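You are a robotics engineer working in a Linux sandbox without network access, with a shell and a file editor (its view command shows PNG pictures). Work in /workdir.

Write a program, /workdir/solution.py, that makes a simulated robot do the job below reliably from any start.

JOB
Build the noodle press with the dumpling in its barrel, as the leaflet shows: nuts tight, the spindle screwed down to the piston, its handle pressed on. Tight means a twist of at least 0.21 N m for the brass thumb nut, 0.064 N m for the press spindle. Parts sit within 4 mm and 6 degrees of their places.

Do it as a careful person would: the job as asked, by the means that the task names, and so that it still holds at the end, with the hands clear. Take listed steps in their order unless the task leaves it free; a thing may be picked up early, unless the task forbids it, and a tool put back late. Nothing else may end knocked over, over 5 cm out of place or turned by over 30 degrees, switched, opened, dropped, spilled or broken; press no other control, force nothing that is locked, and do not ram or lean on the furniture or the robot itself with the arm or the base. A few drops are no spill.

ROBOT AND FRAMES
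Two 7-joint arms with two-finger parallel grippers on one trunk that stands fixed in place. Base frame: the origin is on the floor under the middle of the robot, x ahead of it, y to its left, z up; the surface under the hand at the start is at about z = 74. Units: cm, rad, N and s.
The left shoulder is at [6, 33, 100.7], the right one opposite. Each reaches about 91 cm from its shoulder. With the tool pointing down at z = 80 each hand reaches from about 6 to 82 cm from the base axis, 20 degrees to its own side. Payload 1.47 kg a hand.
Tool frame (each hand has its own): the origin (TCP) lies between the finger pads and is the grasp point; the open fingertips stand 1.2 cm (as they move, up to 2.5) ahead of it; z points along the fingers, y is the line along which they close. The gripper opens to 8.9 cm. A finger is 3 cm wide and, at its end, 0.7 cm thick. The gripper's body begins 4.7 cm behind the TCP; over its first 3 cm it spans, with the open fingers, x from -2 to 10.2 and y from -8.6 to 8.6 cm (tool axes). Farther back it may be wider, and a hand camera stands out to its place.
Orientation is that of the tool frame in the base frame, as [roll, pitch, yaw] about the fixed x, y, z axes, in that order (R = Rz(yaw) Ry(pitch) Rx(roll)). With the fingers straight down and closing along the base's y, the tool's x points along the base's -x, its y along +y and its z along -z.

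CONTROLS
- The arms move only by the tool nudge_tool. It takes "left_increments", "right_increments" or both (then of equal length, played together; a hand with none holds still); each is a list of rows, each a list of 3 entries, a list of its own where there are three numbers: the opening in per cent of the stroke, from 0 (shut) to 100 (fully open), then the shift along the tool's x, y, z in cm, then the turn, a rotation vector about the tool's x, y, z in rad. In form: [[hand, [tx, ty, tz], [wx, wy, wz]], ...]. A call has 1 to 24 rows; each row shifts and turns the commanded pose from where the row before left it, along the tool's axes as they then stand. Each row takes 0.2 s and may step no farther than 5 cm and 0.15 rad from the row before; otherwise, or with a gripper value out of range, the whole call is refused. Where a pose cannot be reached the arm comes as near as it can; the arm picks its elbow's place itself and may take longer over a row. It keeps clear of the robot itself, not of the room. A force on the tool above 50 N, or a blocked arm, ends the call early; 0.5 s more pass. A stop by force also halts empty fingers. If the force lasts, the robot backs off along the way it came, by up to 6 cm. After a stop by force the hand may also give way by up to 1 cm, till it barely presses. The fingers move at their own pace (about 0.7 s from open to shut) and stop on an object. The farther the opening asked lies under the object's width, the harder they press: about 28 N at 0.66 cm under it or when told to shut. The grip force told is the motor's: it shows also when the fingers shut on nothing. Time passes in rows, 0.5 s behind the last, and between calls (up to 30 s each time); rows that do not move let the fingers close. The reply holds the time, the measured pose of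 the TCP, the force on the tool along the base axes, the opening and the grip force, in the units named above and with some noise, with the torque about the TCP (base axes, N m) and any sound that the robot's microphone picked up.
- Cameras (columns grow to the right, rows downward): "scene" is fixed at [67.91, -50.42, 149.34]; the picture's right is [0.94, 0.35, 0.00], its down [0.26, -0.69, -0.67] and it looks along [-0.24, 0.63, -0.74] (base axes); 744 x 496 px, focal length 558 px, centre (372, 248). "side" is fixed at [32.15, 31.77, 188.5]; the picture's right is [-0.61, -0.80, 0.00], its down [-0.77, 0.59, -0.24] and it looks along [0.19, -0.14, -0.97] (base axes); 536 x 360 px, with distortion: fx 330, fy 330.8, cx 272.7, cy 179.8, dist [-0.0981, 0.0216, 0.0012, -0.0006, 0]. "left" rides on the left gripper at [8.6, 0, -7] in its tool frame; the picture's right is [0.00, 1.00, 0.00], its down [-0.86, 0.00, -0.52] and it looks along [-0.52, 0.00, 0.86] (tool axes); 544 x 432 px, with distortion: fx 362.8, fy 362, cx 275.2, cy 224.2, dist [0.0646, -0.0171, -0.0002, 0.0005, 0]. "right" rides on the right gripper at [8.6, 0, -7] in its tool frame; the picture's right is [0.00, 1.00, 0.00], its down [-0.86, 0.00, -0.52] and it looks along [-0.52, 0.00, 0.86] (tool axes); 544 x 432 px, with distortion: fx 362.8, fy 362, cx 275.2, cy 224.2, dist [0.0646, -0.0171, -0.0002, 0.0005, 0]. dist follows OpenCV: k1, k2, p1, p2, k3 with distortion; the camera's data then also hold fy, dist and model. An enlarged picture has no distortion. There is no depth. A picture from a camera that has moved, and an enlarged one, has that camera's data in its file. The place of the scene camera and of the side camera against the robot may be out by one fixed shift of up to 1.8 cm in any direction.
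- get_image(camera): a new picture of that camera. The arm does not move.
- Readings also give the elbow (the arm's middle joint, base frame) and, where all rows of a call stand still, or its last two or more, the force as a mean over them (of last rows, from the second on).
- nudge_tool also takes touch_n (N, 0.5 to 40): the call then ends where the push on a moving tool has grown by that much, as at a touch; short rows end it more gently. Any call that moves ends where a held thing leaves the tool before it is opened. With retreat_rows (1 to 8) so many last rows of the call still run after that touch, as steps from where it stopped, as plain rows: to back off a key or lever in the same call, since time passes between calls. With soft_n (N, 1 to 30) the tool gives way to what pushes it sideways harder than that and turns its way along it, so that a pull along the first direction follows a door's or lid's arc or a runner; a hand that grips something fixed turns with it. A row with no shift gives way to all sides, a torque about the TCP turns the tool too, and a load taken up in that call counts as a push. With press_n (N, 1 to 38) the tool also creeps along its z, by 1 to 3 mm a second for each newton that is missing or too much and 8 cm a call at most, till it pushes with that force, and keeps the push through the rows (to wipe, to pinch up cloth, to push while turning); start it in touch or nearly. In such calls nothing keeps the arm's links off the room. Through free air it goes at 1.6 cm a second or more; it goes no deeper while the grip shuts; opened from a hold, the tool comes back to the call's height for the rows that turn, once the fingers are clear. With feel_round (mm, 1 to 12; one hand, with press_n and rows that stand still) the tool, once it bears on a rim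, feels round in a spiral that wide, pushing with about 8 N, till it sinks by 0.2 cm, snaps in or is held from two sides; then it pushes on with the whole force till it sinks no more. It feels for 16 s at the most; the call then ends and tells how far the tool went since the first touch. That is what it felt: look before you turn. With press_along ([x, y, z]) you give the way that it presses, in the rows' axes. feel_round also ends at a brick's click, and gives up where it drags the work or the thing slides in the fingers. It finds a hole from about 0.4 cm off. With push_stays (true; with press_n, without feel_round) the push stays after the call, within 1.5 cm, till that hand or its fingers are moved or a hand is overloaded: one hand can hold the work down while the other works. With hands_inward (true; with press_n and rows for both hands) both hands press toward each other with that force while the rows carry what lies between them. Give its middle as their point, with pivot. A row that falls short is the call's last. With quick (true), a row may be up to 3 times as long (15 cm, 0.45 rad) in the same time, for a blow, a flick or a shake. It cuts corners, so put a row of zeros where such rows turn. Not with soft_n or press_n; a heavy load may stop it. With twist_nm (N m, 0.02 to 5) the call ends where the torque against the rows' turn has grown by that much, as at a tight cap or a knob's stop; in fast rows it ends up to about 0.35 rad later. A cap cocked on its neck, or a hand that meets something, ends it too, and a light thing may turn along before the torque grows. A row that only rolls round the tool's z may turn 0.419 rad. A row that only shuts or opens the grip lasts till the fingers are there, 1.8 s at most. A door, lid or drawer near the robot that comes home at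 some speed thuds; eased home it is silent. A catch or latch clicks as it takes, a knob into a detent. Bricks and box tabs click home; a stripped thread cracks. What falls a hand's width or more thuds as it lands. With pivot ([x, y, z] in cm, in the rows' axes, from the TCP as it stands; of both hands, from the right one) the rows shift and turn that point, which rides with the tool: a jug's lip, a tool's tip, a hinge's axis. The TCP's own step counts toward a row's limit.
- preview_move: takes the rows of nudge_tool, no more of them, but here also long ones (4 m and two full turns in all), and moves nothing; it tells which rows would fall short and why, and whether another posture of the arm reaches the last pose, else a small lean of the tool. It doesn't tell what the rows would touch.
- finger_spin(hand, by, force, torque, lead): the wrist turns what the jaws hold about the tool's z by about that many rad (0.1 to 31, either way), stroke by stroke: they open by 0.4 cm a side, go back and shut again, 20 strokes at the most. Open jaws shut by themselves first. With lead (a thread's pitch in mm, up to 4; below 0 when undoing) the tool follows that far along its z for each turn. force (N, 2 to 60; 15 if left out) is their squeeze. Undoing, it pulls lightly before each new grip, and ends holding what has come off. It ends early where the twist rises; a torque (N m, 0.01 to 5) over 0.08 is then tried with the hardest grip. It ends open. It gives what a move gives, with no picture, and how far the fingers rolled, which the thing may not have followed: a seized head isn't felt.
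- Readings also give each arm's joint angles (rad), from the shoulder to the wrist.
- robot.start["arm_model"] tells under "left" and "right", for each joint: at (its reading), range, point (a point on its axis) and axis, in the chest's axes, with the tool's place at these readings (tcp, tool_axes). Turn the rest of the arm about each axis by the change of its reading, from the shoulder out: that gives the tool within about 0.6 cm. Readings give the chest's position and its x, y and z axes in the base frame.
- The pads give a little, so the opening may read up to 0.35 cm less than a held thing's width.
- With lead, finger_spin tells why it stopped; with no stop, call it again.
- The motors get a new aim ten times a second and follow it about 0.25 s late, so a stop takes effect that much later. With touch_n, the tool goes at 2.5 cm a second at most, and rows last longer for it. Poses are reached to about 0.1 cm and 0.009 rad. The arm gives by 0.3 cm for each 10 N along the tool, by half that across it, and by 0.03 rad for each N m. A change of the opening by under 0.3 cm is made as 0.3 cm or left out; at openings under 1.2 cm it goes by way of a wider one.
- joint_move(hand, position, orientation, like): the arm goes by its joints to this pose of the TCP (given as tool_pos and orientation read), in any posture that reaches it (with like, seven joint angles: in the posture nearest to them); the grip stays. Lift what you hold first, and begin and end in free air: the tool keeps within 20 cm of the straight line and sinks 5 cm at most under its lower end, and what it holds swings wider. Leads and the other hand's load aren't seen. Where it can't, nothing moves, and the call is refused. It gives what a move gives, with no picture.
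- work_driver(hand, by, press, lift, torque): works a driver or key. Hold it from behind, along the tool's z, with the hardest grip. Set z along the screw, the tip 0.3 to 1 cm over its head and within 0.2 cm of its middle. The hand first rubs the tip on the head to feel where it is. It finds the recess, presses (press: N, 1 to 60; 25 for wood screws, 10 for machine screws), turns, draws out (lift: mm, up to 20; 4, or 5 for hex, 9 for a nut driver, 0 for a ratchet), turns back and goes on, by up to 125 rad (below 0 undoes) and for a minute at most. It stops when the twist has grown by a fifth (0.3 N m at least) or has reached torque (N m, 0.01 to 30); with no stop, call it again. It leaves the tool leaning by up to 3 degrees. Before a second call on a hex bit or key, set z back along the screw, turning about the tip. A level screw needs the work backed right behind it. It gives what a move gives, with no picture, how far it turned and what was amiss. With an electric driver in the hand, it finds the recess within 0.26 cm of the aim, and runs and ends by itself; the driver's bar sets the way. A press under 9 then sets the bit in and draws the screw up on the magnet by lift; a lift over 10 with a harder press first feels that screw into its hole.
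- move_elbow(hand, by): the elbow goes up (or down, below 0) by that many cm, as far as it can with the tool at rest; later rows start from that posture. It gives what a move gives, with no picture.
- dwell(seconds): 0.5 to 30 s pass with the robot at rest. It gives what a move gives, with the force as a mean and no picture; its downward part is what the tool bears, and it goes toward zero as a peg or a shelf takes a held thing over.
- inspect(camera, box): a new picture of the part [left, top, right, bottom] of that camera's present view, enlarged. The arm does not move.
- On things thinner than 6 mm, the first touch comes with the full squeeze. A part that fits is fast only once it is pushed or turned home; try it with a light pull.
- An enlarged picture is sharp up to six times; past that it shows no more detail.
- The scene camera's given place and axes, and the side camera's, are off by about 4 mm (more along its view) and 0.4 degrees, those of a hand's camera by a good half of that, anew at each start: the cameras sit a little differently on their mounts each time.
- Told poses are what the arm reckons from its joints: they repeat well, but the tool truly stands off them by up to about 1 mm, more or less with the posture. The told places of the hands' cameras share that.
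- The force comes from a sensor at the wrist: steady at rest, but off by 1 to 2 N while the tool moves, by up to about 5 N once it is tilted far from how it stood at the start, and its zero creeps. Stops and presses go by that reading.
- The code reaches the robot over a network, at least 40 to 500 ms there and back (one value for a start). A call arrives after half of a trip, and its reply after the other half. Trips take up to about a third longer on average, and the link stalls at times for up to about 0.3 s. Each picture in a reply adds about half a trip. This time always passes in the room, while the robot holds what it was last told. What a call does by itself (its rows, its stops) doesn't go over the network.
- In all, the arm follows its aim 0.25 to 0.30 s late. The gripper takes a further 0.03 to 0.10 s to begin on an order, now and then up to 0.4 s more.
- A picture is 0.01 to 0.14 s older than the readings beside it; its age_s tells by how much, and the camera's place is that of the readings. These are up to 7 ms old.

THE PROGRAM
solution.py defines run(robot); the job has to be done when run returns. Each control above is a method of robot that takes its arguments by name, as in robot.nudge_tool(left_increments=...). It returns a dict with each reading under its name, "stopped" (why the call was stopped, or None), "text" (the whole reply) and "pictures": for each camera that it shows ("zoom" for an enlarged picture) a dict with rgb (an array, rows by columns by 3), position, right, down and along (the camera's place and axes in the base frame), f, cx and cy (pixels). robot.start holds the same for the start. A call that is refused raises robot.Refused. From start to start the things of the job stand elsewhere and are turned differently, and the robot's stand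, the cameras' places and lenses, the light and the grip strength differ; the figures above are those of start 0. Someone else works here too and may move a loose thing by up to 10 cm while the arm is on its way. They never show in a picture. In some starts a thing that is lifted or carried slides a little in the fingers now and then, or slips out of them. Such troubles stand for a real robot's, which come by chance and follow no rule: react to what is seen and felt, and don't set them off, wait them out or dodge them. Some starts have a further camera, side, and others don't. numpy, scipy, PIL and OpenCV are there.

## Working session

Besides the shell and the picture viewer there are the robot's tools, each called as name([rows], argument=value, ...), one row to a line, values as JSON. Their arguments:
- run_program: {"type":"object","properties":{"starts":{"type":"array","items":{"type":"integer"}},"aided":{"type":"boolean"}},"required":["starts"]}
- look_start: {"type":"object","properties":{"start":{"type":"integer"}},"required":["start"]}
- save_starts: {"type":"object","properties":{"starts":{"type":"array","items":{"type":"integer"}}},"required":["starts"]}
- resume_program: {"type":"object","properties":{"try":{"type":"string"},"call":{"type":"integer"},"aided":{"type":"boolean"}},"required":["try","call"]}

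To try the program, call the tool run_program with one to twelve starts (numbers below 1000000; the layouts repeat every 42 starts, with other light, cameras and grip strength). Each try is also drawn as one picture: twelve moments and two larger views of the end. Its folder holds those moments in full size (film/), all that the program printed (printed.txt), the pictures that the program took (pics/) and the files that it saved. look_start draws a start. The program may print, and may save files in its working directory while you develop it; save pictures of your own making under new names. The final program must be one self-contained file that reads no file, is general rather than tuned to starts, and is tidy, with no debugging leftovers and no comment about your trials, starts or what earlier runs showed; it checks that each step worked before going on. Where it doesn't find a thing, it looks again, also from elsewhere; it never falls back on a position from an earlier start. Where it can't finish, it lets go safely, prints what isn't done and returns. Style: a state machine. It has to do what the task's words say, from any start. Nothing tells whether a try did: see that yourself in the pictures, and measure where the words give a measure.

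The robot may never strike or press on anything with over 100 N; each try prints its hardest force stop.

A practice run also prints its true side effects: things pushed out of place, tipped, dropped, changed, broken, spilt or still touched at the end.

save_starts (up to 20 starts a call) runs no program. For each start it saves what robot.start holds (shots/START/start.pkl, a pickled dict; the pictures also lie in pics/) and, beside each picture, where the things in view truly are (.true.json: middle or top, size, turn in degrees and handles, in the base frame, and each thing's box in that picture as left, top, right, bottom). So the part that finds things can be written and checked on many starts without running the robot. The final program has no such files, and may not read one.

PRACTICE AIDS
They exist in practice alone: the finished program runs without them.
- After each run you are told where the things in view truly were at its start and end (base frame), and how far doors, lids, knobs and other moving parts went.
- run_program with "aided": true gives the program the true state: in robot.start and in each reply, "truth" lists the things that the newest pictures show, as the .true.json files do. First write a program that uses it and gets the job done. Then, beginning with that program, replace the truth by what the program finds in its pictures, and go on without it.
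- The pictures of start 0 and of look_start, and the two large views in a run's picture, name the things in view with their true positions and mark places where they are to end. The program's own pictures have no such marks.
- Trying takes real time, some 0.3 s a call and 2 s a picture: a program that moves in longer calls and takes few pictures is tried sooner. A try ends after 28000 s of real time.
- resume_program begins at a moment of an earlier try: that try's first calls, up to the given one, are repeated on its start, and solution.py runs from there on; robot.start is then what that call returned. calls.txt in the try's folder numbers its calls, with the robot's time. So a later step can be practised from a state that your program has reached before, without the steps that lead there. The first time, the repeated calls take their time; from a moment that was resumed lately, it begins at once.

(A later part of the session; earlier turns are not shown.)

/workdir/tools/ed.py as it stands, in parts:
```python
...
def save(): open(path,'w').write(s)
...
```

run_program(starts=[192,193,194,195,196,197,198,199,200,201,202,203])

```text
start 192: the program ran to its end; ended at 1269 s after 639 calls; force stops 0; side effects: none; picture: runs/083_start192/film.png
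truly, at the start (base frame, cm): cast iron press foot middle [60.4, 20.5, 75.6], turned -90.0 degrees; catch dish middle [50.5, 40.8, 75.2], turned -89.0 degrees; three-cornered plate middle [51.4, 61.3, 74.8], turned -89.0 degrees; three-armed yoke middle [66.8, 61.6, 75.4], turned -89.0 degrees; press leg middle [72.2, 1.5, 84.4], turned -90.0 degrees; brass sleeve middle [62.7, 1.5, 79.1], turned -90.0 degrees; press leg middle [72.2, -6.0, 84.4], turned -90.0 degrees; brass sleeve middle [62.7, -6.0, 79.1], turned -90.0 degrees; press leg middle [72.2, -13.5, 84.4], turned -90.0 degrees; brass sleeve middle [62.7, -13.5, 79.1], turned -90.0 degrees; holed die cup middle [61.5, 40.0, 75.6], turned -89.0 degrees; press barrel middle [62.7, -23.0, 77.5], turned -90.0 degrees; rice dumpling middle [48.7, -23.0, 76.1], turned -90.0 degrees; press piston middle [54.2, -13.5, 77.0], turned -90.0 degrees; brass thumb nut middle [47.2, 1.5, 75.1], turned -90.0 degrees; brass thumb nut middle [47.2, -6.0, 75.1], turned -90.0 degrees
truly, at the end (base frame, cm): cast iron press foot middle [60.4, 20.4, 75.6], turned -90.0 degrees; catch dish middle [60.5, 20.7, 76.2], turned -71.0 degrees; three-cornered plate middle [62.2, 20.4, 83.6], turned -90.0 degrees; three-armed yoke middle [62.2, 20.5, 94.5], turned -91.0 degrees; press leg middle [67.6, 20.4, 85.4], turned -92.0 degrees; brass sleeve middle [67.6, 20.4, 88.7], turned -30.0 degrees; press leg middle [56.9, 26.7, 85.4], turned 28.0 degrees; brass sleeve middle [56.9, 26.7, 88.7], turned -44.0 degrees; press leg middle [56.8, 14.2, 85.4], turned -32.0 degrees; brass sleeve middle [56.7, 14.3, 88.7], turned -30.0 degrees; holed die cup middle [60.4, 20.4, 84.4], turned 152.0 degrees; press barrel middle [60.5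, 20.4, 86.7], turned 165.0 degrees; rice dumpling middle [60.5, 20.4, 85.3], turned -80.0 degrees; press piston middle [60.5, 20.4, 89.6], turned -45.0 degrees; brass thumb nut middle [67.6, 20.4, 95.0], turned -115.0 degrees; brass thumb nut middle [56.9, 26.7, 95.0], turned -113.0 degrees
The noodle press is built.

start 193: the program ran to its end; ended at 1660 s after 817 calls; force stops 0; side effects: none; picture: runs/083_start193/film.png
truly, at the start (base frame, cm): cast iron press foot middle [66.2, 10.0, 75.6], turned -90.0 degrees; catch dish middle [56.3, 32.2, 75.2], turned -88.0 degrees; three-cornered plate middle [56.9, 52.7, 74.8], turned -88.0 degrees; three-armed yoke middle [72.4, 53.3, 75.4], turned -88.0 degrees; press leg middle [77.2, -8.5, 84.4], turned -90.0 degrees; brass sleeve middle [67.7, -8.5, 79.1], turned -90.0 degrees; press leg middle [77.2, -16.0, 84.4], turned -90.0 degrees; brass sleeve middle [67.7, -16.0, 79.1], turned -90.0 degrees; press leg middle [77.2, -23.5, 84.4], turned -90.0 degrees; brass sleeve middle [67.7, -23.5, 79.1], turned -90.0 degrees; holed die cup middle [67.3, 31.6, 75.6], turned -88.0 degrees; press barrel middle [67.7, -33.0, 77.5], turned -90.0 degrees; rice dumpling middle [53.7, -33.0, 76.1], turned -90.0 degrees; press piston middle [59.2, -23.5, 77.0], turned -90.0 degrees; brass thumb nut middle [52.2, -8.5, 75.1], turned -90.0 degrees; brass thumb nut middle [52.2, -16.0, 75.1], turned -90.0 degrees
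truly, at the end (base frame, cm): cast iron press foot middle [68.0, 10.6, 75.6], turned -96.0 degrees; catch dish middle [68.0, 10.4, 76.2], turned -97.0 degrees; three-cornered plate middle [67.2, 12.3, 83.6], turned 24.0 degrees; three-armed yoke middle [69.8, 10.4, 94.5], turned -96.0 degrees; press leg middle [75.1, 9.8, 85.4], turned -8.0 degrees; brass sleeve middle [75.1, 9.8, 88.7], turned -136.0 degrees; press leg middle [65.0, 17.1, 85.4], turned -67.0 degrees; brass sleeve middle [65.0, 17.2, 88.7], turned -98.0 degrees; press leg middle [63.7, 4.7, 85.4], turned -38.0 degrees; brass sleeve middle [63.7, 4.7, 88.7], turned -107.0 degrees; holed die cup middle [67.9, 10.6, 84.4], turned -94.0 degrees; press barrel middle [68.0, 10.6, 86.7], turned -145.0 degrees; rice dumpling middle [68.1, 10.6, 85.3], turned 44.0 degrees; press piston middle [68.0, 10.6, 89.6], turned -81.0 degrees; brass thumb nut middle [75.1, 9.8, 95.0], turned -136.0 degrees; brass thumb nut middle [65.0, 17.1, 95.0], turned -176.0 degrees
leg: the press has been moved
nut: it is not in the fingers
handle: the left hand fell short: None
The noodle press is built.

start 194: the program ran to its end; ended at 1265 s after 616 calls; force stops 0; side effects: none; picture: runs/083_start194/film.png
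truly, at the start (base frame, cm): cast iron press foot middle [51.2, 25.0, 75.6], turned -90.0 degrees; catch dish middle [40.0, 46.4, 75.2], turned -91.0 degrees; three-cornered plate middle [41.5, 66.9, 74.8], turned -91.0 degrees; three-armed yoke middle [57.0, 66.7, 75.4], turned -91.0 degrees; press leg middle [62.2, 6.5, 84.4], turned -90.0 degrees; brass sleeve middle [52.7, 6.5, 79.1], turned -90.0 degrees; press leg middle [62.2, -1.0, 84.4], turned -90.0 degrees; brass sleeve middle [52.7, -1.0, 79.1], turned -90.0 degrees; press leg middle [62.2, -8.5, 84.4], turned -90.0 degrees; brass sleeve middle [52.7, -8.5, 79.1], turned -90.0 degrees; holed die cup middle [51.0, 45.3, 75.6], turned -91.0 degrees; press barrel middle [52.7, -18.0, 77.5], turned -90.0 degrees; rice dumpling middle [38.7, -18.0, 76.1], turned -90.0 degrees; press piston middle [44.2, -8.5, 77.0], turned -90.0 degrees; brass thumb nut middle [37.2, 6.5, 75.1], turned -90.0 degrees; brass thumb nut middle [37.2, -1.0, 75.1], turned -90.0 degrees
truly, at the end (base frame, cm): cast iron press foot middle [51.2, 25.0, 75.6], turned -90.0 degrees; catch dish middle [51.2, 25.1, 76.2], turned -76.0 degrees; three-cornered plate middle [53.0, 25.0, 83.6], turned -90.0 degrees; three-armed yoke middle [53.0, 25.0, 94.5], turned -90.0 degrees; press leg middle [58.4, 25.0, 85.4], turned -2.0 degrees; brass sleeve middle [58.4, 25.0, 88.7], turned -60.0 degrees; press leg middle [47.6, 31.2, 85.4], turned -62.0 degrees; brass sleeve middle [47.7, 31.3, 88.7], turned -44.0 degrees; press leg middle [47.6, 18.8, 85.4], turned -32.0 degrees; brass sleeve middle [47.6, 18.7, 88.7], turned -59.0 degrees; holed die cup middle [51.3, 25.0, 84.4], turned 150.0 degrees; press barrel middle [51.4, 25.0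, 86.7], turned -105.0 degrees; rice dumpling middle [51.3, 25.0, 85.3], turned -81.0 degrees; press piston middle [51.4, 25.0, 89.6], turned -45.0 degrees; brass thumb nut middle [58.4, 25.0, 95.0], turned -128.0 degrees; brass thumb nut middle [47.6, 31.2, 95.0], turned -114.0 degrees
The noodle press is built.

start 195: the program ran to its end; ended at 1480 s after 680 calls; force stops 0; side effects: none; picture: runs/083_start195/film.png
truly, at the start (base frame, cm): cast iron press foot middle [61.2, 15.0, 75.6], turned -90.0 degrees; catch dish middle [50.5, 35.6, 75.2], turned -88.0 degrees; three-cornered plate middle [51.2, 56.2, 74.8], turned -88.0 degrees; three-armed yoke middle [66.7, 56.6, 75.4], turned -88.0 degrees; press leg middle [72.2, -3.5, 84.4], turned -90.0 degrees; brass sleeve middle [62.7, -3.5, 79.1], turned -90.0 degrees; press leg middle [72.2, -11.0, 84.4], turned -90.0 degrees; brass sleeve middle [62.7, -11.0, 79.1], turned -90.0 degrees; press leg middle [72.2, -18.5, 84.4], turned -90.0 degrees; brass sleeve middle [62.7, -18.5, 79.1], turned -90.0 degrees; holed die cup middle [61.5, 34.9, 75.6], turned -88.0 degrees; press barrel middle [62.7, -28.0, 77.5], turned -90.0 degrees; rice dumpling middle [48.7, -28.0, 76.1], turned -90.0 degrees; press piston middle [54.2, -18.5, 77.0], turned -90.0 degrees; brass thumb nut middle [47.2, -3.5, 75.1], turned -90.0 degrees; brass thumb nut middle [47.2, -11.0, 75.1], turned -90.0 degrees
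truly, at the end (base frame, cm): cast iron press foot middle [61.1, 15.0, 75.6], turned -90.0 degrees; catch dish middle [61.2, 15.1, 76.2], turned -69.0 degrees; three-cornered plate middle [63.0, 15.1, 83.6], turned -90.0 degrees; three-armed yoke middle [63.0, 15.1, 94.5], turned -90.0 degrees; press leg middle [68.3, 15.0, 85.4], turned -91.0 degrees; brass sleeve middle [68.4, 15.1, 88.7], turned -30.0 degrees; press leg middle [57.5, 21.3, 85.4], turned 28.0 degrees; brass sleeve middle [57.5, 21.3, 88.7], turned -88.0 degrees; press leg middle [57.5, 8.8, 85.4], turned -31.0 degrees; brass sleeve middle [57.6, 8.8, 88.7], turned 1.0 degrees; holed die cup middle [61.3, 15.0, 84.4], turned 152.0 degrees; press barrel middle [61.3, 15.1, 86.7], turned 15.0 degrees; rice dumpling middle [61.4, 15.0, 85.3], turned -105.0 degrees; press piston middle [61.4, 15.2, 89.6], turned -150.0 degrees; brass thumb nut middle [68.4, 15.0, 95.0], turned -114.0 degrees; brass thumb nut middle [57.5, 21.3, 95.0], turned -170.0 degrees
piston: it is not where it was
nut: the press has been moved
The noodle press is built.

start 196: the program ran to its end; ended at 1343 s after 637 calls; force stops 0; side effects: none; picture: runs/083_start196/film.png
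truly, at the start (base frame, cm): cast iron press foot middle [46.2, 15.0, 75.6], turned -90.0 degrees; catch dish middle [36.0, 34.5, 75.2], turned -90.0 degrees; three-cornered plate middle [37.2, 55.0, 74.8], turned -90.0 degrees; three-armed yoke middle [52.7, 55.1, 75.4], turned -90.0 degrees; press leg middle [57.2, -3.5, 84.4], turned -90.0 degrees; brass sleeve middle [47.7, -3.5, 79.1], turned -90.0 degrees; press leg middle [57.2, -11.0, 84.4], turned -90.0 degrees; brass sleeve middle [47.7, -11.0, 79.1], turned -90.0 degrees; press leg middle [57.2, -18.5, 84.4], turned -90.0 degrees; brass sleeve middle [47.7, -18.5, 79.1], turned -90.0 degrees; holed die cup middle [47.0, 33.6, 75.6], turned -90.0 degrees; press barrel middle [47.7, -28.0, 77.5], turned -90.0 degrees; rice dumpling middle [33.7, -28.0, 76.1], turned -90.0 degrees; press piston middle [39.2, -18.5, 77.0], turned -90.0 degrees; brass thumb nut middle [32.2, -3.5, 75.1], turned -90.0 degrees; brass thumb nut middle [32.2, -11.0, 75.1], turned -90.0 degrees
truly, at the end (base frame, cm): cast iron press foot middle [46.2, 15.0, 75.6], turned -90.0 degrees; catch dish middle [46.4, 15.2, 76.2], turned -88.0 degrees; three-cornered plate middle [48.0, 15.0, 83.6], turned -90.0 degrees; three-armed yoke middle [48.0, 15.0, 94.5], turned -90.0 degrees; press leg middle [53.4, 15.0, 85.4], turned -92.0 degrees; brass sleeve middle [53.5, 15.0, 88.7], turned -59.0 degrees; press leg middle [42.6, 21.2, 85.4], turned -62.0 degrees; brass sleeve middle [42.7, 21.2, 88.7], turned -60.0 degrees; press leg middle [42.6, 8.8, 85.4], turned -31.0 degrees; brass sleeve middle [42.6, 8.9, 88.7], turned -75.0 degrees; holed die cup middle [46.3, 15.0, 84.4], turned 151.0 degrees; press barrel middle [46.3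, 15.0, 86.7], turned -60.0 degrees; rice dumpling middle [46.4, 15.0, 85.3], turned -81.0 degrees; press piston middle [46.4, 14.9, 89.6], turned -45.0 degrees; brass thumb nut middle [53.4, 15.0, 95.0], turned -114.0 degrees; brass thumb nut middle [42.6, 21.2, 95.0], turned -173.0 degrees
The noodle press is built.

start 197: the program ran to its end; ended at 1862 s after 863 calls; force stops 0; side effects: none; picture: runs/083_start197/film.png
truly, at the start (base frame, cm): cast iron press foot middle [56.2, 10.0, 75.6], turned -90.0 degrees; catch dish middle [45.4, 30.2, 75.2], turned -90.0 degrees; three-cornered plate middle [46.6, 50.7, 74.8], turned -90.0 degrees; three-armed yoke middle [62.1, 50.8, 75.4], turned -90.0 degrees; press leg middle [67.2, -8.5, 84.4], turned -90.0 degrees; brass sleeve middle [57.7, -8.5, 79.1], turned -90.0 degrees; press leg middle [67.2, -16.0, 84.4], turned -90.0 degrees; brass sleeve middle [57.7, -16.0, 79.1], turned -90.0 degrees; press leg middle [67.2, -23.5, 84.4], turned -90.0 degrees; brass sleeve middle [57.7, -23.5, 79.1], turned -90.0 degrees; holed die cup middle [56.4, 29.3, 75.6], turned -90.0 degrees; press barrel middle [57.7, -33.0, 77.5], turned -90.0 degrees; rice dumpling middle [43.7, -33.0, 76.1], turned -90.0 degrees; press piston middle [49.2, -23.5, 77.0], turned -90.0 degrees; brass thumb nut middle [42.2, -8.5, 75.1], turned -90.0 degrees; brass thumb nut middle [42.2, -16.0, 75.1], turned -90.0 degrees
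truly, at the end (base frame, cm): cast iron press foot middle [56.2, 10.0, 75.6], turned -90.0 degrees; catch dish middle [56.2, 10.1, 76.2], turned -89.0 degrees; three-cornered plate middle [58.0, 10.0, 83.6], turned -90.0 degrees; three-armed yoke middle [58.0, 10.1, 94.5], turned -90.0 degrees; press leg middle [63.4, 10.0, 85.4], turned -2.0 degrees; brass sleeve middle [63.4, 10.0, 88.7], turned -58.0 degrees; press leg middle [52.6, 16.3, 85.4], turned 28.0 degrees; brass sleeve middle [52.6, 16.3, 88.7], turned -29.0 degrees; press leg middle [52.6, 3.8, 85.4], turned -31.0 degrees; brass sleeve middle [52.6, 3.8, 88.7], turned -62.0 degrees; holed die cup middle [56.2, 10.0, 84.4], turned -89.0 degrees; press barrel middle [56.3, 9.9, 86.7], turned -165.0 degrees; rice dumpling middle [56.4, 9.8, 85.3], turned -131.0 degrees; press piston middle [56.3, 10.0, 89.6], turned -120.0 degrees; brass thumb nut middle [63.4, 10.0, 95.0], turned -111.0 degrees; brass thumb nut middle [52.6, 16.3, 95.0], turned -170.0 degrees
handle: the left hand fell short: stopped in row 5 (left hand): the held thing left the tool; the commanded pose is now the measured one
handle: it is nowhere to be seen
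handle: it is nowhere to be seen
handle: it is nowhere to be seen
handle: it is nowhere to be seen
handle: it is nowhere to be seen
handle: it is nowhere to be seen
handle: it is nowhere to be seen
Not done: handle

start 198: the program ran to its end; ended at 1362 s after 672 calls; force stops 0; side effects: none; picture: runs/083_start198/film.png
truly, at the start (base frame, cm): cast iron press foot middle [47.4, 25.4, 75.6], turned -91.0 degrees; catch dish middle [36.0, 46.3, 75.2], turned -86.0 degrees; three-cornered plate middle [36.0, 66.8, 74.8], turned -86.0 degrees; three-armed yoke middle [51.5, 67.8, 75.4], turned -86.0 degrees; press leg middle [57.2, 6.5, 84.4], turned -90.0 degrees; brass sleeve middle [47.7, 6.5, 79.1], turned -90.0 degrees; press leg middle [57.2, -1.0, 84.4], turned -90.0 degrees; brass sleeve middle [47.7, -1.0, 79.1], turned -90.0 degrees; press leg middle [57.2, -8.5, 84.4], turned -90.0 degrees; brass sleeve middle [47.7, -8.5, 79.1], turned -90.0 degrees; holed die cup middle [47.1, 46.0, 75.6], turned -86.0 degrees; press barrel middle [47.7, -18.0, 77.5], turned -90.0 degrees; rice dumpling middle [33.7, -18.0, 76.1], turned -90.0 degrees; press piston middle [39.2, -8.5, 77.0], turned -90.0 degrees; brass thumb nut middle [32.2, 6.5, 75.1], turned -90.0 degrees; brass thumb nut middle [32.2, -1.0, 75.1], turned -90.0 degrees
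truly, at the end (base frame, cm): cast iron press foot middle [47.4, 25.4, 75.6], turned -91.0 degrees; catch dish middle [47.5, 25.4, 76.2], turned -71.0 degrees; three-cornered plate middle [49.3, 25.4, 83.6], turned -91.0 degrees; three-armed yoke middle [49.2, 25.4, 94.5], turned -91.0 degrees; press leg middle [54.6, 25.3, 85.4], turned -2.0 degrees; brass sleeve middle [54.6, 25.4, 88.7], turned -60.0 degrees; press leg middle [43.9, 31.7, 85.4], turned -62.0 degrees; brass sleeve middle [43.9, 31.7, 88.7], turned -45.0 degrees; press leg middle [43.8, 19.2, 85.4], turned -33.0 degrees; brass sleeve middle [43.8, 19.2, 88.7], turned -60.0 degrees; holed die cup middle [47.5, 25.5, 84.4], turned 154.0 degrees; press barrel middle [47.5, 25.6, 86.7], turned -106.0 degrees; rice dumpling middle [47.4, 25.6, 85.3], turned -83.0 degrees; press piston middle [47.6, 25.6, 89.6], turned -46.0 degrees; brass thumb nut middle [54.6, 25.3, 95.0], turned -106.0 degrees; brass thumb nut middle [43.9, 31.7, 95.0], turned -109.0 degrees
yoke: the left hand fell short: stopped in row 5 (left hand): the held thing left the tool; the commanded pose is now the measured one
nut: the left hand fell short: stopped in row 5 (left hand): the held thing left the tool; the commanded pose is now the measured one
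The noodle press is built.

start 199: the program ran to its end; ended at 1532 s after 667 calls; force stops 0; side effects: none; picture: runs/083_start199/film.png
truly, at the start (base frame, cm): cast iron press foot middle [51.1, 9.9, 75.6], turned -87.0 degrees; catch dish middle [41.0, 30.4, 75.2], turned -87.0 degrees; three-cornered plate middle [41.4, 51.0, 74.8], turned -87.0 degrees; three-armed yoke middle [56.9, 51.7, 75.4], turned -87.0 degrees; press leg middle [62.2, -8.5, 84.4], turned -90.0 degrees; brass sleeve middle [52.7, -8.5, 79.1], turned -90.0 degrees; press leg middle [62.2, -16.0, 84.4], turned -90.0 degrees; brass sleeve middle [52.7, -16.0, 79.1], turned -90.0 degrees; press leg middle [62.2, -23.5, 84.4], turned -90.0 degrees; brass sleeve middle [52.7, -23.5, 79.1], turned -90.0 degrees; holed die cup middle [52.0, 29.9, 75.6], turned -87.0 degrees; press barrel middle [52.7, -33.0, 77.5], turned -90.0 degrees; rice dumpling middle [38.7, -33.0, 76.1], turned -90.0 degrees; press piston middle [44.2, -23.5, 77.0], turned -90.0 degrees; brass thumb nut middle [37.2, -8.5, 75.1], turned -90.0 degrees; brass thumb nut middle [37.2, -16.0, 75.1], turned -90.0 degrees
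truly, at the end (base frame, cm): cast iron press foot middle [51.1, 9.9, 75.6], turned -87.0 degrees; catch dish middle [51.2, 9.9, 76.2], turned -98.0 degrees; three-cornered plate middle [52.9, 10.0, 83.6], turned -88.0 degrees; three-armed yoke middle [52.9, 10.0, 94.5], turned -88.0 degrees; press leg middle [58.3, 10.3, 85.4], turned -89.0 degrees; brass sleeve middle [58.3, 10.2, 88.7], turned -72.0 degrees; press leg middle [47.2, 16.0, 85.4], turned -59.0 degrees; brass sleeve middle [47.3, 16.0, 88.7], turned -71.0 degrees; press leg middle [47.8, 3.5, 85.4], turned -30.0 degrees; brass sleeve middle [47.8, 3.5, 88.7], turned -60.0 degrees; holed die cup middle [51.2, 9.9, 84.4], turned -90.0 degrees; press barrel middle [51.2, 10.0, 86.7], turned 2.0 degrees; rice dumpling middle [51.2, 10.0, 85.3], turned -27.0 degrees; press piston middle [51.3, 10.0, 89.6], turned -43.0 degrees; brass thumb nut middle [58.3, 10.3, 95.0], turned -110.0 degrees; brass thumb nut middle [47.2, 16.0, 95.0], turned -170.0 degrees
yoke: it is not in the fingers
The noodle press is built.

start 200: the program ran to its end; ended at 1430 s after 664 calls; force stops 0; side effects: none; picture: runs/083_start200/film.png
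truly, at the start (base frame, cm): cast iron press foot middle [51.2, 30.0, 75.6], turned -90.0 degrees; catch dish middle [39.8, 49.5, 75.2], turned -90.0 degrees; three-cornered plate middle [41.1, 70.1, 74.8], turned -90.0 degrees; three-armed yoke middle [56.6, 70.1, 75.4], turned -90.0 degrees; press leg middle [62.2, 11.5, 84.4], turned -90.0 degrees; brass sleeve middle [52.7, 11.5, 79.1], turned -90.0 degrees; press leg middle [62.2, 4.0, 84.4], turned -90.0 degrees; brass sleeve middle [52.7, 4.0, 79.1], turned -90.0 degrees; press leg middle [62.2, -3.5, 84.4], turned -90.0 degrees; brass sleeve middle [52.7, -3.5, 79.1], turned -90.0 degrees; holed die cup middle [50.8, 48.6, 75.6], turned -90.0 degrees; press barrel middle [52.7, -13.0, 77.5], turned -90.0 degrees; rice dumpling middle [38.7, -13.0, 76.1], turned -90.0 degrees; press piston middle [44.2, -3.5, 77.0], turned -90.0 degrees; brass thumb nut middle [37.2, 11.5, 75.1], turned -90.0 degrees; brass thumb nut middle [37.2, 4.0, 75.1], turned -90.0 degrees
truly, at the end (base frame, cm): cast iron press foot middle [51.2, 30.1, 75.6], turned -90.0 degrees; catch dish middle [51.2, 30.0, 76.2], turned -74.0 degrees; three-cornered plate middle [53.0, 30.1, 83.6], turned -90.0 degrees; three-armed yoke middle [53.1, 30.0, 94.5], turned -90.0 degrees; press leg middle [58.4, 30.0, 85.4], turned -2.0 degrees; brass sleeve middle [58.5, 30.1, 88.7], turned -44.0 degrees; press leg middle [47.6, 36.3, 85.4], turned -61.0 degrees; brass sleeve middle [47.6, 36.3, 88.7], turned -44.0 degrees; press leg middle [47.6, 23.8, 85.4], turned -32.0 degrees; brass sleeve middle [47.6, 23.8, 88.7], turned -59.0 degrees; holed die cup middle [51.3, 30.1, 84.4], turned 150.0 degrees; press barrel middle [51.4, 30.1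, 86.7], turned 14.0 degrees; rice dumpling middle [51.4, 30.1, 85.3], turned -2.0 degrees; press piston middle [51.4, 30.1, 89.6], turned -46.0 degrees; brass thumb nut middle [58.4, 30.0, 95.0], turned -108.0 degrees; brass thumb nut middle [47.6, 36.3, 95.0], turned -112.0 degrees
dumpling: it is not where it was
The noodle press is built.

start 201: the program ran to its end; ended at 1437 s after 643 calls; force stops 0; side effects: none; picture: runs/083_start201/film.png
truly, at the start (base frame, cm): cast iron press foot middle [46.2, 10.0, 75.6], turned -90.0 degrees; catch dish middle [35.6, 29.9, 75.2], turned -88.0 degrees; three-cornered plate middle [36.2, 50.5, 74.8], turned -88.0 degrees; three-armed yoke middle [51.7, 50.9, 75.4], turned -88.0 degrees; press leg middle [57.2, -8.5, 84.4], turned -90.0 degrees; brass sleeve middle [47.7, -8.5, 79.1], turned -90.0 degrees; press leg middle [57.2, -16.0, 84.4], turned -90.0 degrees; brass sleeve middle [47.7, -16.0, 79.1], turned -90.0 degrees; press leg middle [57.2, -23.5, 84.4], turned -90.0 degrees; brass sleeve middle [47.7, -23.5, 79.1], turned -90.0 degrees; holed die cup middle [46.6, 29.3, 75.6], turned -88.0 degrees; press barrel middle [47.7, -33.0, 77.5], turned -90.0 degrees; rice dumpling middle [33.7, -33.0, 76.1], turned -90.0 degrees; press piston middle [39.2, -23.5, 77.0], turned -90.0 degrees; brass thumb nut middle [32.2, -8.5, 75.1], turned -90.0 degrees; brass thumb nut middle [32.2, -16.0, 75.1], turned -90.0 degrees
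truly, at the end (base frame, cm): cast iron press foot middle [46.2, 10.0, 75.6], turned -90.0 degrees; catch dish middle [46.3, 10.1, 76.2], turned -86.0 degrees; three-cornered plate middle [48.0, 10.1, 83.6], turned -90.0 degrees; three-armed yoke middle [48.0, 10.0, 94.5], turned -90.0 degrees; press leg middle [53.4, 10.0, 85.4], turned -92.0 degrees; brass sleeve middle [53.3, 10.0, 88.7], turned -74.0 degrees; press leg middle [42.6, 16.3, 85.4], turned -61.0 degrees; brass sleeve middle [42.6, 16.2, 88.7], turned -74.0 degrees; press leg middle [42.6, 3.8, 85.4], turned -32.0 degrees; brass sleeve middle [42.5, 3.8, 88.7], turned -62.0 degrees; holed die cup middle [46.2, 10.1, 84.4], turned -89.0 degrees; press barrel middle [46.2, 10.1, 86.7], turned -60.0 degrees; rice dumpling middle [46.2, 10.1, 85.3], turned -30.0 degrees; press piston middle [46.2, 10.0, 89.6], turned -105.0 degrees; brass thumb nut middle [53.4, 10.0, 95.0], turned -115.0 degrees; brass thumb nut middle [42.6, 16.3, 95.0], turned -174.0 degrees
The noodle press is built.

start 202: the program ran to its end; ended at 1905 s after 753 calls; force stops 0; side effects: none; picture: runs/083_start202/film.png
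truly, at the start (base frame, cm): cast iron press foot middle [66.2, 10.0, 75.6], turned -90.0 degrees; catch dish middle [54.7, 32.1, 75.2], turned -89.0 degrees; three-cornered plate middle [55.6, 52.7, 74.8], turned -89.0 degrees; three-armed yoke middle [71.1, 53.0, 75.4], turned -89.0 degrees; press leg middle [77.2, -8.5, 84.4], turned -90.0 degrees; brass sleeve middle [67.7, -8.5, 79.1], turned -90.0 degrees; press leg middle [77.2, -16.0, 84.4], turned -90.0 degrees; brass sleeve middle [67.7, -16.0, 79.1], turned -90.0 degrees; press leg middle [77.2, -23.5, 84.4], turned -90.0 degrees; brass sleeve middle [67.7, -23.5, 79.1], turned -90.0 degrees; holed die cup middle [65.8, 31.4, 75.6], turned -89.0 degrees; press barrel middle [67.7, -33.0, 77.5], turned -90.0 degrees; rice dumpling middle [53.7, -33.0, 76.1], turned -90.0 degrees; press piston middle [59.2, -23.5, 77.0], turned -90.0 degrees; brass thumb nut middle [52.2, -8.5, 75.1], turned -90.0 degrees; brass thumb nut middle [52.2, -16.0, 75.1], turned -90.0 degrees
truly, at the end (base frame, cm): cast iron press foot middle [67.7, 9.5, 75.6], turned -94.0 degrees; catch dish middle [67.9, 9.5, 76.2], turned -90.0 degrees; three-cornered plate middle [66.9, 11.2, 83.6], turned 26.0 degrees; three-armed yoke middle [69.5, 9.4, 94.5], turned -94.0 degrees; press leg middle [74.9, 9.0, 85.4], turned -6.0 degrees; brass sleeve middle [74.9, 9.1, 88.7], turned -78.0 degrees; press leg middle [64.5, 16.0, 85.4], turned -66.0 degrees; brass sleeve middle [64.6, 16.0, 88.7], turned -95.0 degrees; press leg middle [63.7, 3.6, 85.4], turned -36.0 degrees; brass sleeve middle [63.7, 3.6, 88.7], turned -122.0 degrees; holed die cup middle [67.7, 9.6, 84.4], turned -95.0 degrees; press barrel middle [67.7, 9.7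, 86.7], turned 158.0 degrees; rice dumpling middle [67.5, 9.7, 85.3], turned -120.0 degrees; press piston middle [67.7, 9.8, 89.6], turned -124.0 degrees; brass thumb nut middle [74.9, 9.0, 95.0], turned 17.0 degrees; brass thumb nut middle [64.5, 16.0, 95.0], turned -175.0 degrees
leg: the press has been moved
piston: it is not where it was
The noodle press is built.

start 203: the program ran to its end; ended at 1315 s after 648 calls; force stops 0; side effects: none; picture: runs/083_start203/film.png
truly, at the start (base frame, cm): cast iron press foot middle [45.8, 24.5, 75.6], turned -89.0 degrees; catch dish middle [34.1, 45.9, 75.2], turned -92.0 degrees; three-cornered plate middle [36.0, 66.4, 74.8], turned -92.0 degrees; three-armed yoke middle [51.5, 65.9, 75.4], turned -92.0 degrees; press leg middle [57.2, 6.5, 84.4], turned -90.0 degrees; brass sleeve middle [47.7, 6.5, 79.1], turned -90.0 degrees; press leg middle [57.2, -1.0, 84.4], turned -90.0 degrees; brass sleeve middle [47.7, -1.0, 79.1], turned -90.0 degrees; press leg middle [57.2, -8.5, 84.4], turned -90.0 degrees; brass sleeve middle [47.7, -8.5, 79.1], turned -90.0 degrees; holed die cup middle [45.1, 44.6, 75.6], turned -92.0 degrees; press barrel middle [47.7, -18.0, 77.5], turned -90.0 degrees; rice dumpling middle [33.7, -18.0, 76.1], turned -90.0 degrees; press piston middle [39.2, -8.5, 77.0], turned -90.0 degrees; brass thumb nut middle [32.2, 6.5, 75.1], turned -90.0 degrees; brass thumb nut middle [32.2, -1.0, 75.1], turned -90.0 degrees
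truly, at the end (base frame, cm): cast iron press foot middle [45.8, 24.5, 75.6], turned -89.0 degrees; catch dish middle [45.9, 24.7, 76.2], turned -78.0 degrees; three-cornered plate middle [47.7, 24.6, 83.6], turned -89.0 degrees; three-armed yoke middle [47.7, 24.5, 94.5], turned -89.0 degrees; press leg middle [53.0, 24.6, 85.4], turned -1.0 degrees; brass sleeve middle [53.1, 24.6, 88.7], turned -58.0 degrees; press leg middle [42.2, 30.7, 85.4], turned -61.0 degrees; brass sleeve middle [42.2, 30.8, 88.7], turned -44.0 degrees; press leg middle [42.3, 18.2, 85.4], turned -31.0 degrees; brass sleeve middle [42.3, 18.2, 88.7], turned -75.0 degrees; holed die cup middle [45.9, 24.5, 84.4], turned 150.0 degrees; press barrel middle [46.0, 24.5, 86.7], turned -104.0 degrees; rice dumpling middle [46.0, 24.5, 85.3], turned -79.0 degrees; press piston middle [46.1, 24.5, 89.6], turned -44.0 degrees; brass thumb nut middle [53.0, 24.6, 95.0], turned -127.0 degrees; brass thumb nut middle [42.2, 30.7, 95.0], turned -113.0 degrees
The noodle press is built.
```

```bash
cd /workdir && PYTHONPATH=tools:$PYTHONPATH python3 tools/ends.py 083; cat tools/ends.py; ls runs/083_start197/film
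```

```text
import glob,sys,os
from PIL import Image, ImageDraw
ims=[]
for d in sorted(glob.glob(f'/workdir/runs/{sys.argv[1]}_start*')):
    F=sorted([f for f in glob.glob(d+'/pics/*.png')],key=lambda f:int(os.path.basename(f).split('_')[0]))
    c=Image.open(F[-1]).convert('RGB').resize((480,381)); ImageDraw.Draw(c).text((4,4),d.split('start')[1],fill=(255,0,0)); ims.append(c)
M=Image.new('RGB',(480*4,381*3))
for k,i in enumerate(ims): M.paste(i,(k%4*480,k//4*381))
M.save('/tmp/o.png')
00_0s.png
01_49s.png
02_106s.png
03_178s.png
04_285s.png
05_443s.png
06_615s.png
07_853s.png
08_1054s.png
09_1304s.png
10_1524s.png
11_1862s.png
```

View /tmp/o.png

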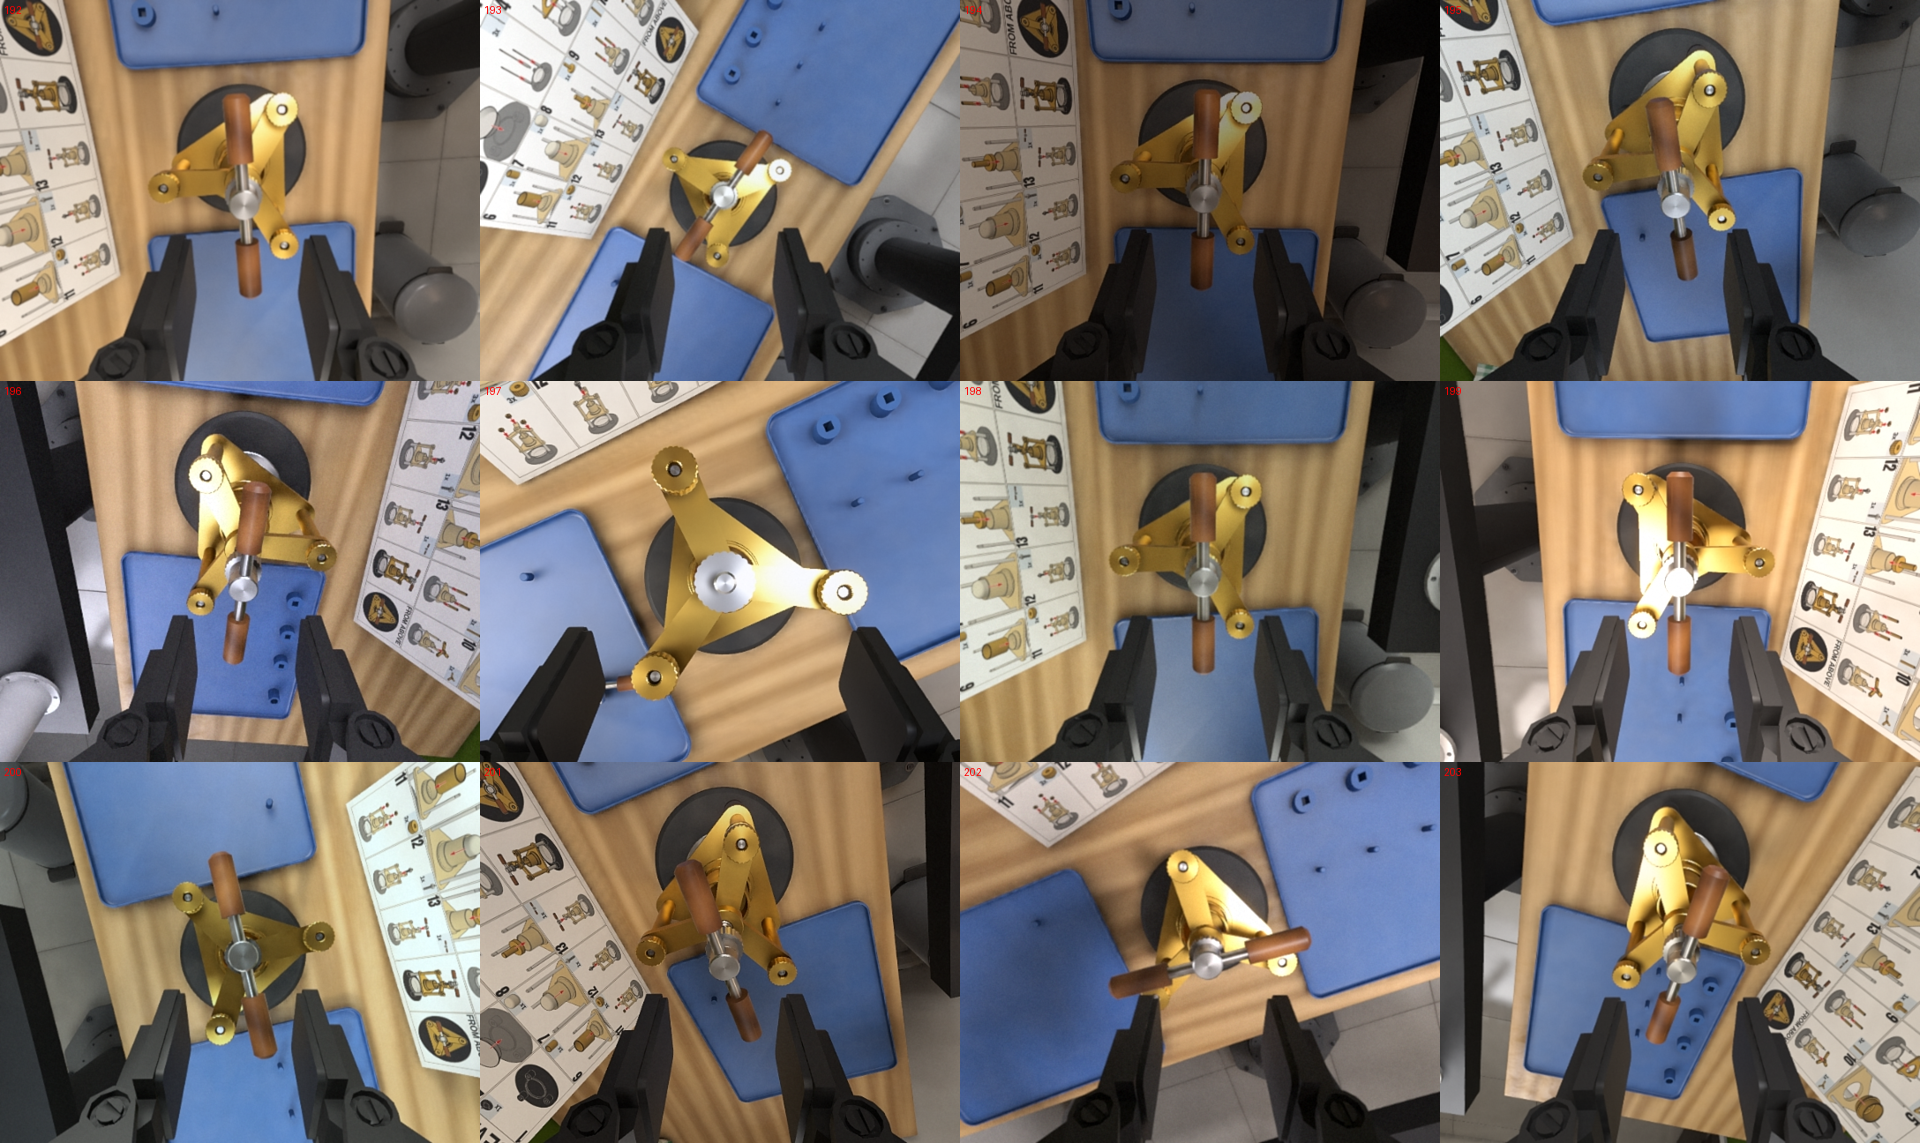

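View /workdir/runs/083_start197/film.png

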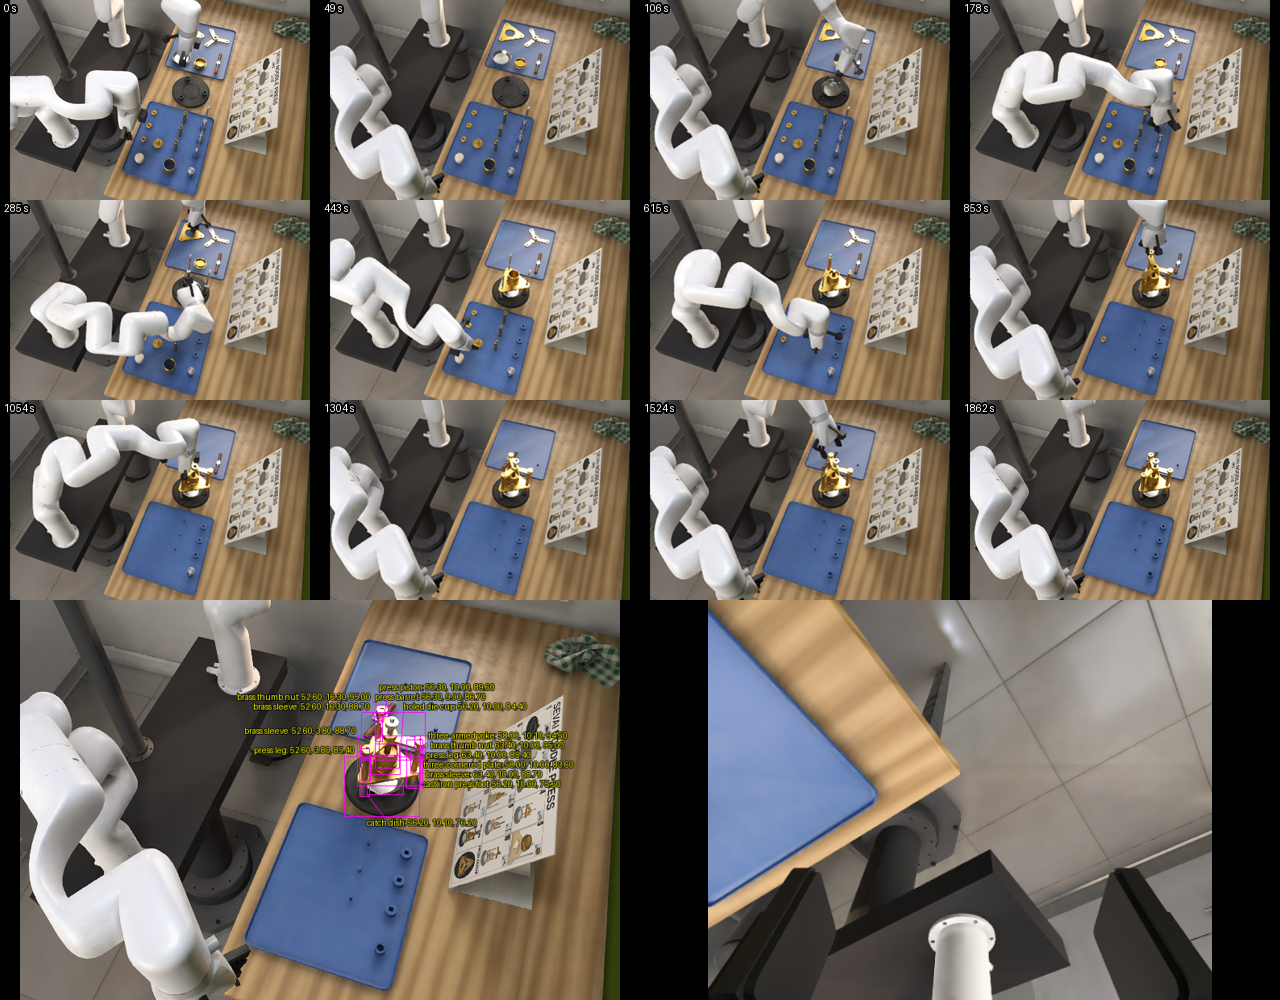

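```bash
cd /workdir && python3 - <<'E'
from PIL import Image, ImageDraw
import glob,os
F=sorted(glob.glob('runs/083_start197/pics/*.png'),key=lambda f:int(os.path.basename(f).split('_')[0]))
print(len(F),[os.path.basename(f)[:-4] for f in F[-100:]])
E
grep -n "get_image" runs/083_start197/calls.txt | awk '$2>1180 && $2<1420' | tr '\n' ';'; sed -n 1,95p src/b_parts.py
```

```text
203 ['529_left', '531_left', '536_left', '539_left', '544_left', '546_left', '551_right', '613_right', '615_right', '620_right', '622_right', '628_right', '630_right', '634_left', '677_left', '679_left', '686_left', '688_left', '690_left', '696_right', '698_right', '700_right', '704_left', '706_left', '708_left', '711_left', '713_left', '715_left', '721_left', '724_left', '726_left', '732_right', '734_right', '736_right', '740_left', '742_left', '744_left', '747_left', '749_left', '751_left', '759_left', '761_left', '763_left', '767_right', '769_right', '771_right', '775_left', '777_left', '779_left', '782_left', '784_left', '786_left', '793_left', '795_left', '797_left', '801_right', '803_right', '805_right', '809_left', '811_left', '813_left', '817_left', '819_left', '822_left', '828_left', '830_left', '832_left', '836_right', '838_right', '840_right', '844_left', '846_left', '848_left', '851_left', '853_left', '855_left', '862_left', '864_left', '866_left', '872_right', '874_right', '876_right', '880_left', '882_left', '884_left', '887_left', '889_left', '891_left', '899_left', '901_left', '903_left', '907_right', '909_right', '911_right', '915_left', '917_left', '919_left', '922_left', '924_left', '926_left']
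578:578 1188.2 s get_image;620:620 1270.8 s get_image;622:622 1272.4 s get_image;629:629 1286.9 s get_image;631:631 1291.8 s get_image;633:633 1295.5 s get_image;638:638 1309.2 s get_image;640:640 1314.1 s get_image;642:642 1317.7 s get_image;646:646 1328.8 s get_image;648:648 1333.7 s get_image;650:650 1337.4 s get_image;653:653 1345.7 s get_image;655:655 1350.6 s get_image;657:657 1354.2 s get_image;663:663 1369.7 s get_image;665:665 1374.6 s get_image;667:667 1378.2 s get_image;673:673 1393.5 s get_image;675:675 1398.4 s get_image;677:677 1402.1 s get_image;681:681 1412.6 s get_image;683:683 1417.5 s get_image;

# ------------------------------------------------------------------------------- parts

TABLE = 74.0        # height of the table's top
TRAY = 74.4         # height of the trays' floors
RIM = 75.4          # height of the trays' rims
LEG_CIRCLE = 7.2    # from the press's axis to its legs
DISH_WALL = 0.64    # how far from its axis the fingers lie on the dish's wall
CORNERS = [polar(LEG_CIRCLE, k * THIRD) for k in range(3)]


def tube(radius, z0, z1, **rest):
    return Prism([(z0, radius), (z1, radius)], **rest)


def square(side):
    return [polar(side / math.sqrt(2), (k + 0.5) * math.pi / 2) for k in range(4)]


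def fingertip(width):
    """How far the fingertips stand ahead of the TCP at an opening."""
    return math.sqrt(5.5 ** 2 - (width / 2 - 0.9) ** 2) - 3.0


def hand_boxes(width):
    """The hand as boxes in the tool frame, [lowest corner, highest corner]; fingers first."""
    end, half = fingertip(width), width / 2
    knuckle = min(half + 5.3, 0.27 * width + 6.2)
    finger = [[(-1.5, half, end - 1), (1.5, half + 0.7, end)],
              [(-1.5, half, end - 4.2), (1.5, half + 1.5, end - 1)],
              [(-1.2, half + 0.3, end - 6), (1.2, half + 2.8, end - 3.0)],
              [(-0.7, half + 1, end - 10), (0.7, knuckle, end - 5.5)]]
    mirrored = [[(lo[0], -hi[1], lo[2]), (hi[0], -lo[1], hi[2])] for lo, hi in finger]
    return np.array(finger + mirrored + [
        [(-2.6, -5.1, -8), (2.6, 5.1, -4.7)], [(-3.6, -5.1, -16), (3.6, 5.1, -8)],
        [(-5.5, -1.6, -12), (-3.2, 1.6, -8.4)], [(-5, -5, -30), (5, 5, -16)],
        [(3.6, -0.5, -13), (7.1, 0.5, -10)], [(7.1, -0.5, -12), (8.5, 0.5, -9)],
        [(7.6, -1.2, -10), (11, 1.2, -6.7)]], float)


SHAPES = {
    "foot": Shape(
        Prism([(0, 9.8), (1.0, 9.8), (1.4, 9.3)]), tube(4.8, 1.4, 1.7), tube(4.42, 1.6, 1.7, hole=True),
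        *[tube(1.4, 1.4, 3.2, corners=[c]) for c in CORNERS],
        *[tube(0, 0.5, 3.2, corners=square(1.02), pose=upright(c, heading(c)), hole=True) for c in CORNERS],
        period=THIRD),
    "dish": Shape(Prism([(0, 4.2), (1.7, 5.2)]), Prism([(0.25, 4.0), (1.7, 5.05)], hole=True)),
    "leg": Shape(
        tube(0, 0, 1.7, corners=square(1.0)), tube(0.83, 1.7, 7.68), Prism([(7.68, 0.39), (19.9, 0.39)])),
    "plate": Shape(
        tube(1.6, 0, 0.8, corners=CORNERS), tube(3.07, 0, 0.8, hole=True),
        *[tube(0.44, 0, 0.8, corners=[c], hole=True) for c in CORNERS], period=THIRD),
    "cup": Shape(tube(3.01, 0, 2.38), tube(3.49, 0.8, 1.0), tube(2.74, 0.42, 2.38, hole=True)),
    "barrel": Shape(tube(2.68, 0, 6.18), tube(2.39, 0, 6.18, hole=True)),
    "dumpling": Shape(
        Prism([(0, 1.3), (0.1, 1.7), (0.4, 2.0), (0.8, 2.1), (2.6, 2.1), (3.0, 2.0), (3.3, 1.7), (3.4, 1.3)]),
        smooth=True),
    "piston": Shape(tube(2.3, 0, 1.2), tube(0.79, 1.2, 5.15)),
    "sleeve": Shape(tube(0.79, 0, 9.48), tube(0.44, 0, 9.48, hole=True)),
    "yoke": Shape(
        *[tube(1.25, 0, 0.8, corners=[(0, 0, 0), c]) for c in CORNERS], tube(1.68, 0, 1.95),
        tube(0.7, 0, 1.95, hole=True), *[tube(0.44, 0, 0.8, corners=[c], hole=True) for c in CORNERS],
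        period=THIRD),
    "nut": Shape(tube(0.75, 0, 0.42), tube(1.35, 0.42, 1.38), tube(0.44, 0, 1.38, hole=True)),
    "spindle": Shape(tube(0.65, 0, 6.05), tube(1.46, 6.05, 7.25), tube(0.49, 7.25, 8.5)),
    "handle": Shape(
        tube(1.08, 0, 2.47),
        *[tube(radius, start, end, pose=Pose(1.75 * UP, rot([side * math.pi / 2, 0, 0])))
          for side in (-1, 1) for radius, start, end in ((0.37, 0.5, 3.1), (0.78, 3.0, 7.5))],
        period=math.pi),
    "holder": Shape(tube(1.3, 0, 2.0)),
    "pin": Shape(tube(0.4, 0, 2.0)),
    "hand": Shape(*[tube(0, z0, z1, corners=[(x0, y0), (x1, y0), (x1, y1), (x0, y1)])
                    for (x0, y0, z0), (x1, y1, z1) in hand_boxes(0.8)]),
}
STANDS = {"leg": "holder", "spindle": "holder", "sleeve": "pin"}    # what keeps the slim parts upright on the tray


@dataclass(eq=False)
class Body:
    """A part and where it is believed to be."""
    kind: str
    pose: Pose

    @property
    def shape(self):
        return SHAPES[self.kind]

    @property
    def middle(self):
        return self.pose(self.shape.middle)

    @property
    def top(self):
```

```bash
cd /workdir && python3 - <<'E'
from PIL import Image, ImageDraw
names=['677_left','679_left','686_left','688_left','690_left','704_left','706_left','708_left']
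W,H=544,432
im=Image.new('RGB',(W*4,H*2))
for i,n in enumerate(names):
    a=Image.open(f'runs/083_start197/pics/{n}.png').convert('RGB')
    ImageDraw.Draw(a).text((4,4),n,fill=(255,0,0))
    im.paste(a,((i%4)*W,(i//4)*H))
im.save('/tmp/o.png')
E
sed -n 618,632p runs/083_start197/calls.txt; grep -n "def resting" -A22 src/a_geometry.py
```

```text
618 1266.2 s joint_move
619 1270.7 s nudge_tool
620 1270.8 s get_image
621 1272.3 s nudge_tool
622 1272.4 s get_image
623 1275.3 s nudge_tool
624 1276.5 s nudge_tool
625 1278.2 s nudge_tool
626 1280.1 s nudge_tool
627 1281.5 s nudge_tool
628 1286.8 s nudge_tool
629 1286.9 s get_image
630 1291.7 s nudge_tool
631 1291.8 s get_image
632 1295.3 s nudge_tool
184:    def resting(self, tilt):
185-        """The pose in which the shape lies on the floor over the origin, tipped that far about its y axis."""
186-        R = rot([0, tilt, 0])
187-        return Pose([-(R @ self.middle)[0], 0, -(self.skin @ R[2]).min()], R)
188-
189-    def hides(self, points, eye, through=False):
190-        """Which points the shape hides from eye (with through: also which it stands behind)."""
191-        rays = eye - points
192-        rays /= norm(rays, axis=1, keepdims=True)
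193-        steps = np.r_[0.06:0.7:0.12, 0.8:4:0.25, 4:max(self.height, self.radius) + 4:0.5]
194-        steps = np.r_[steps, -steps[:16]] if through else steps
195-        return self.distance(points[:, None] + steps[:, None] * rays[:, None]).min(1) < -0.012
196-
197-    def edges(self, eye):
198-        """Points on the edges that show from eye, and their tangents, in the shape's frame."""
199-        found = self.rings + [flank for prism in self.prisms for flank in prism.flanks(eye, 0.4)]
200-        points, tangents = (np.concatenate(each) for each in zip(*found))
201-        rays = eye - points
202-        seen = np.abs((rays * tangents).sum(1)) < 0.9 * norm(rays, axis=1) + (np.abs(tangents[:, 2]) > 0.9) * 99
203-        seen &= (np.abs(self.distance(points)) < 0.03) & ~self.hides(points, eye, self.smooth)
204-        return points[seen], tangents[seen]
```

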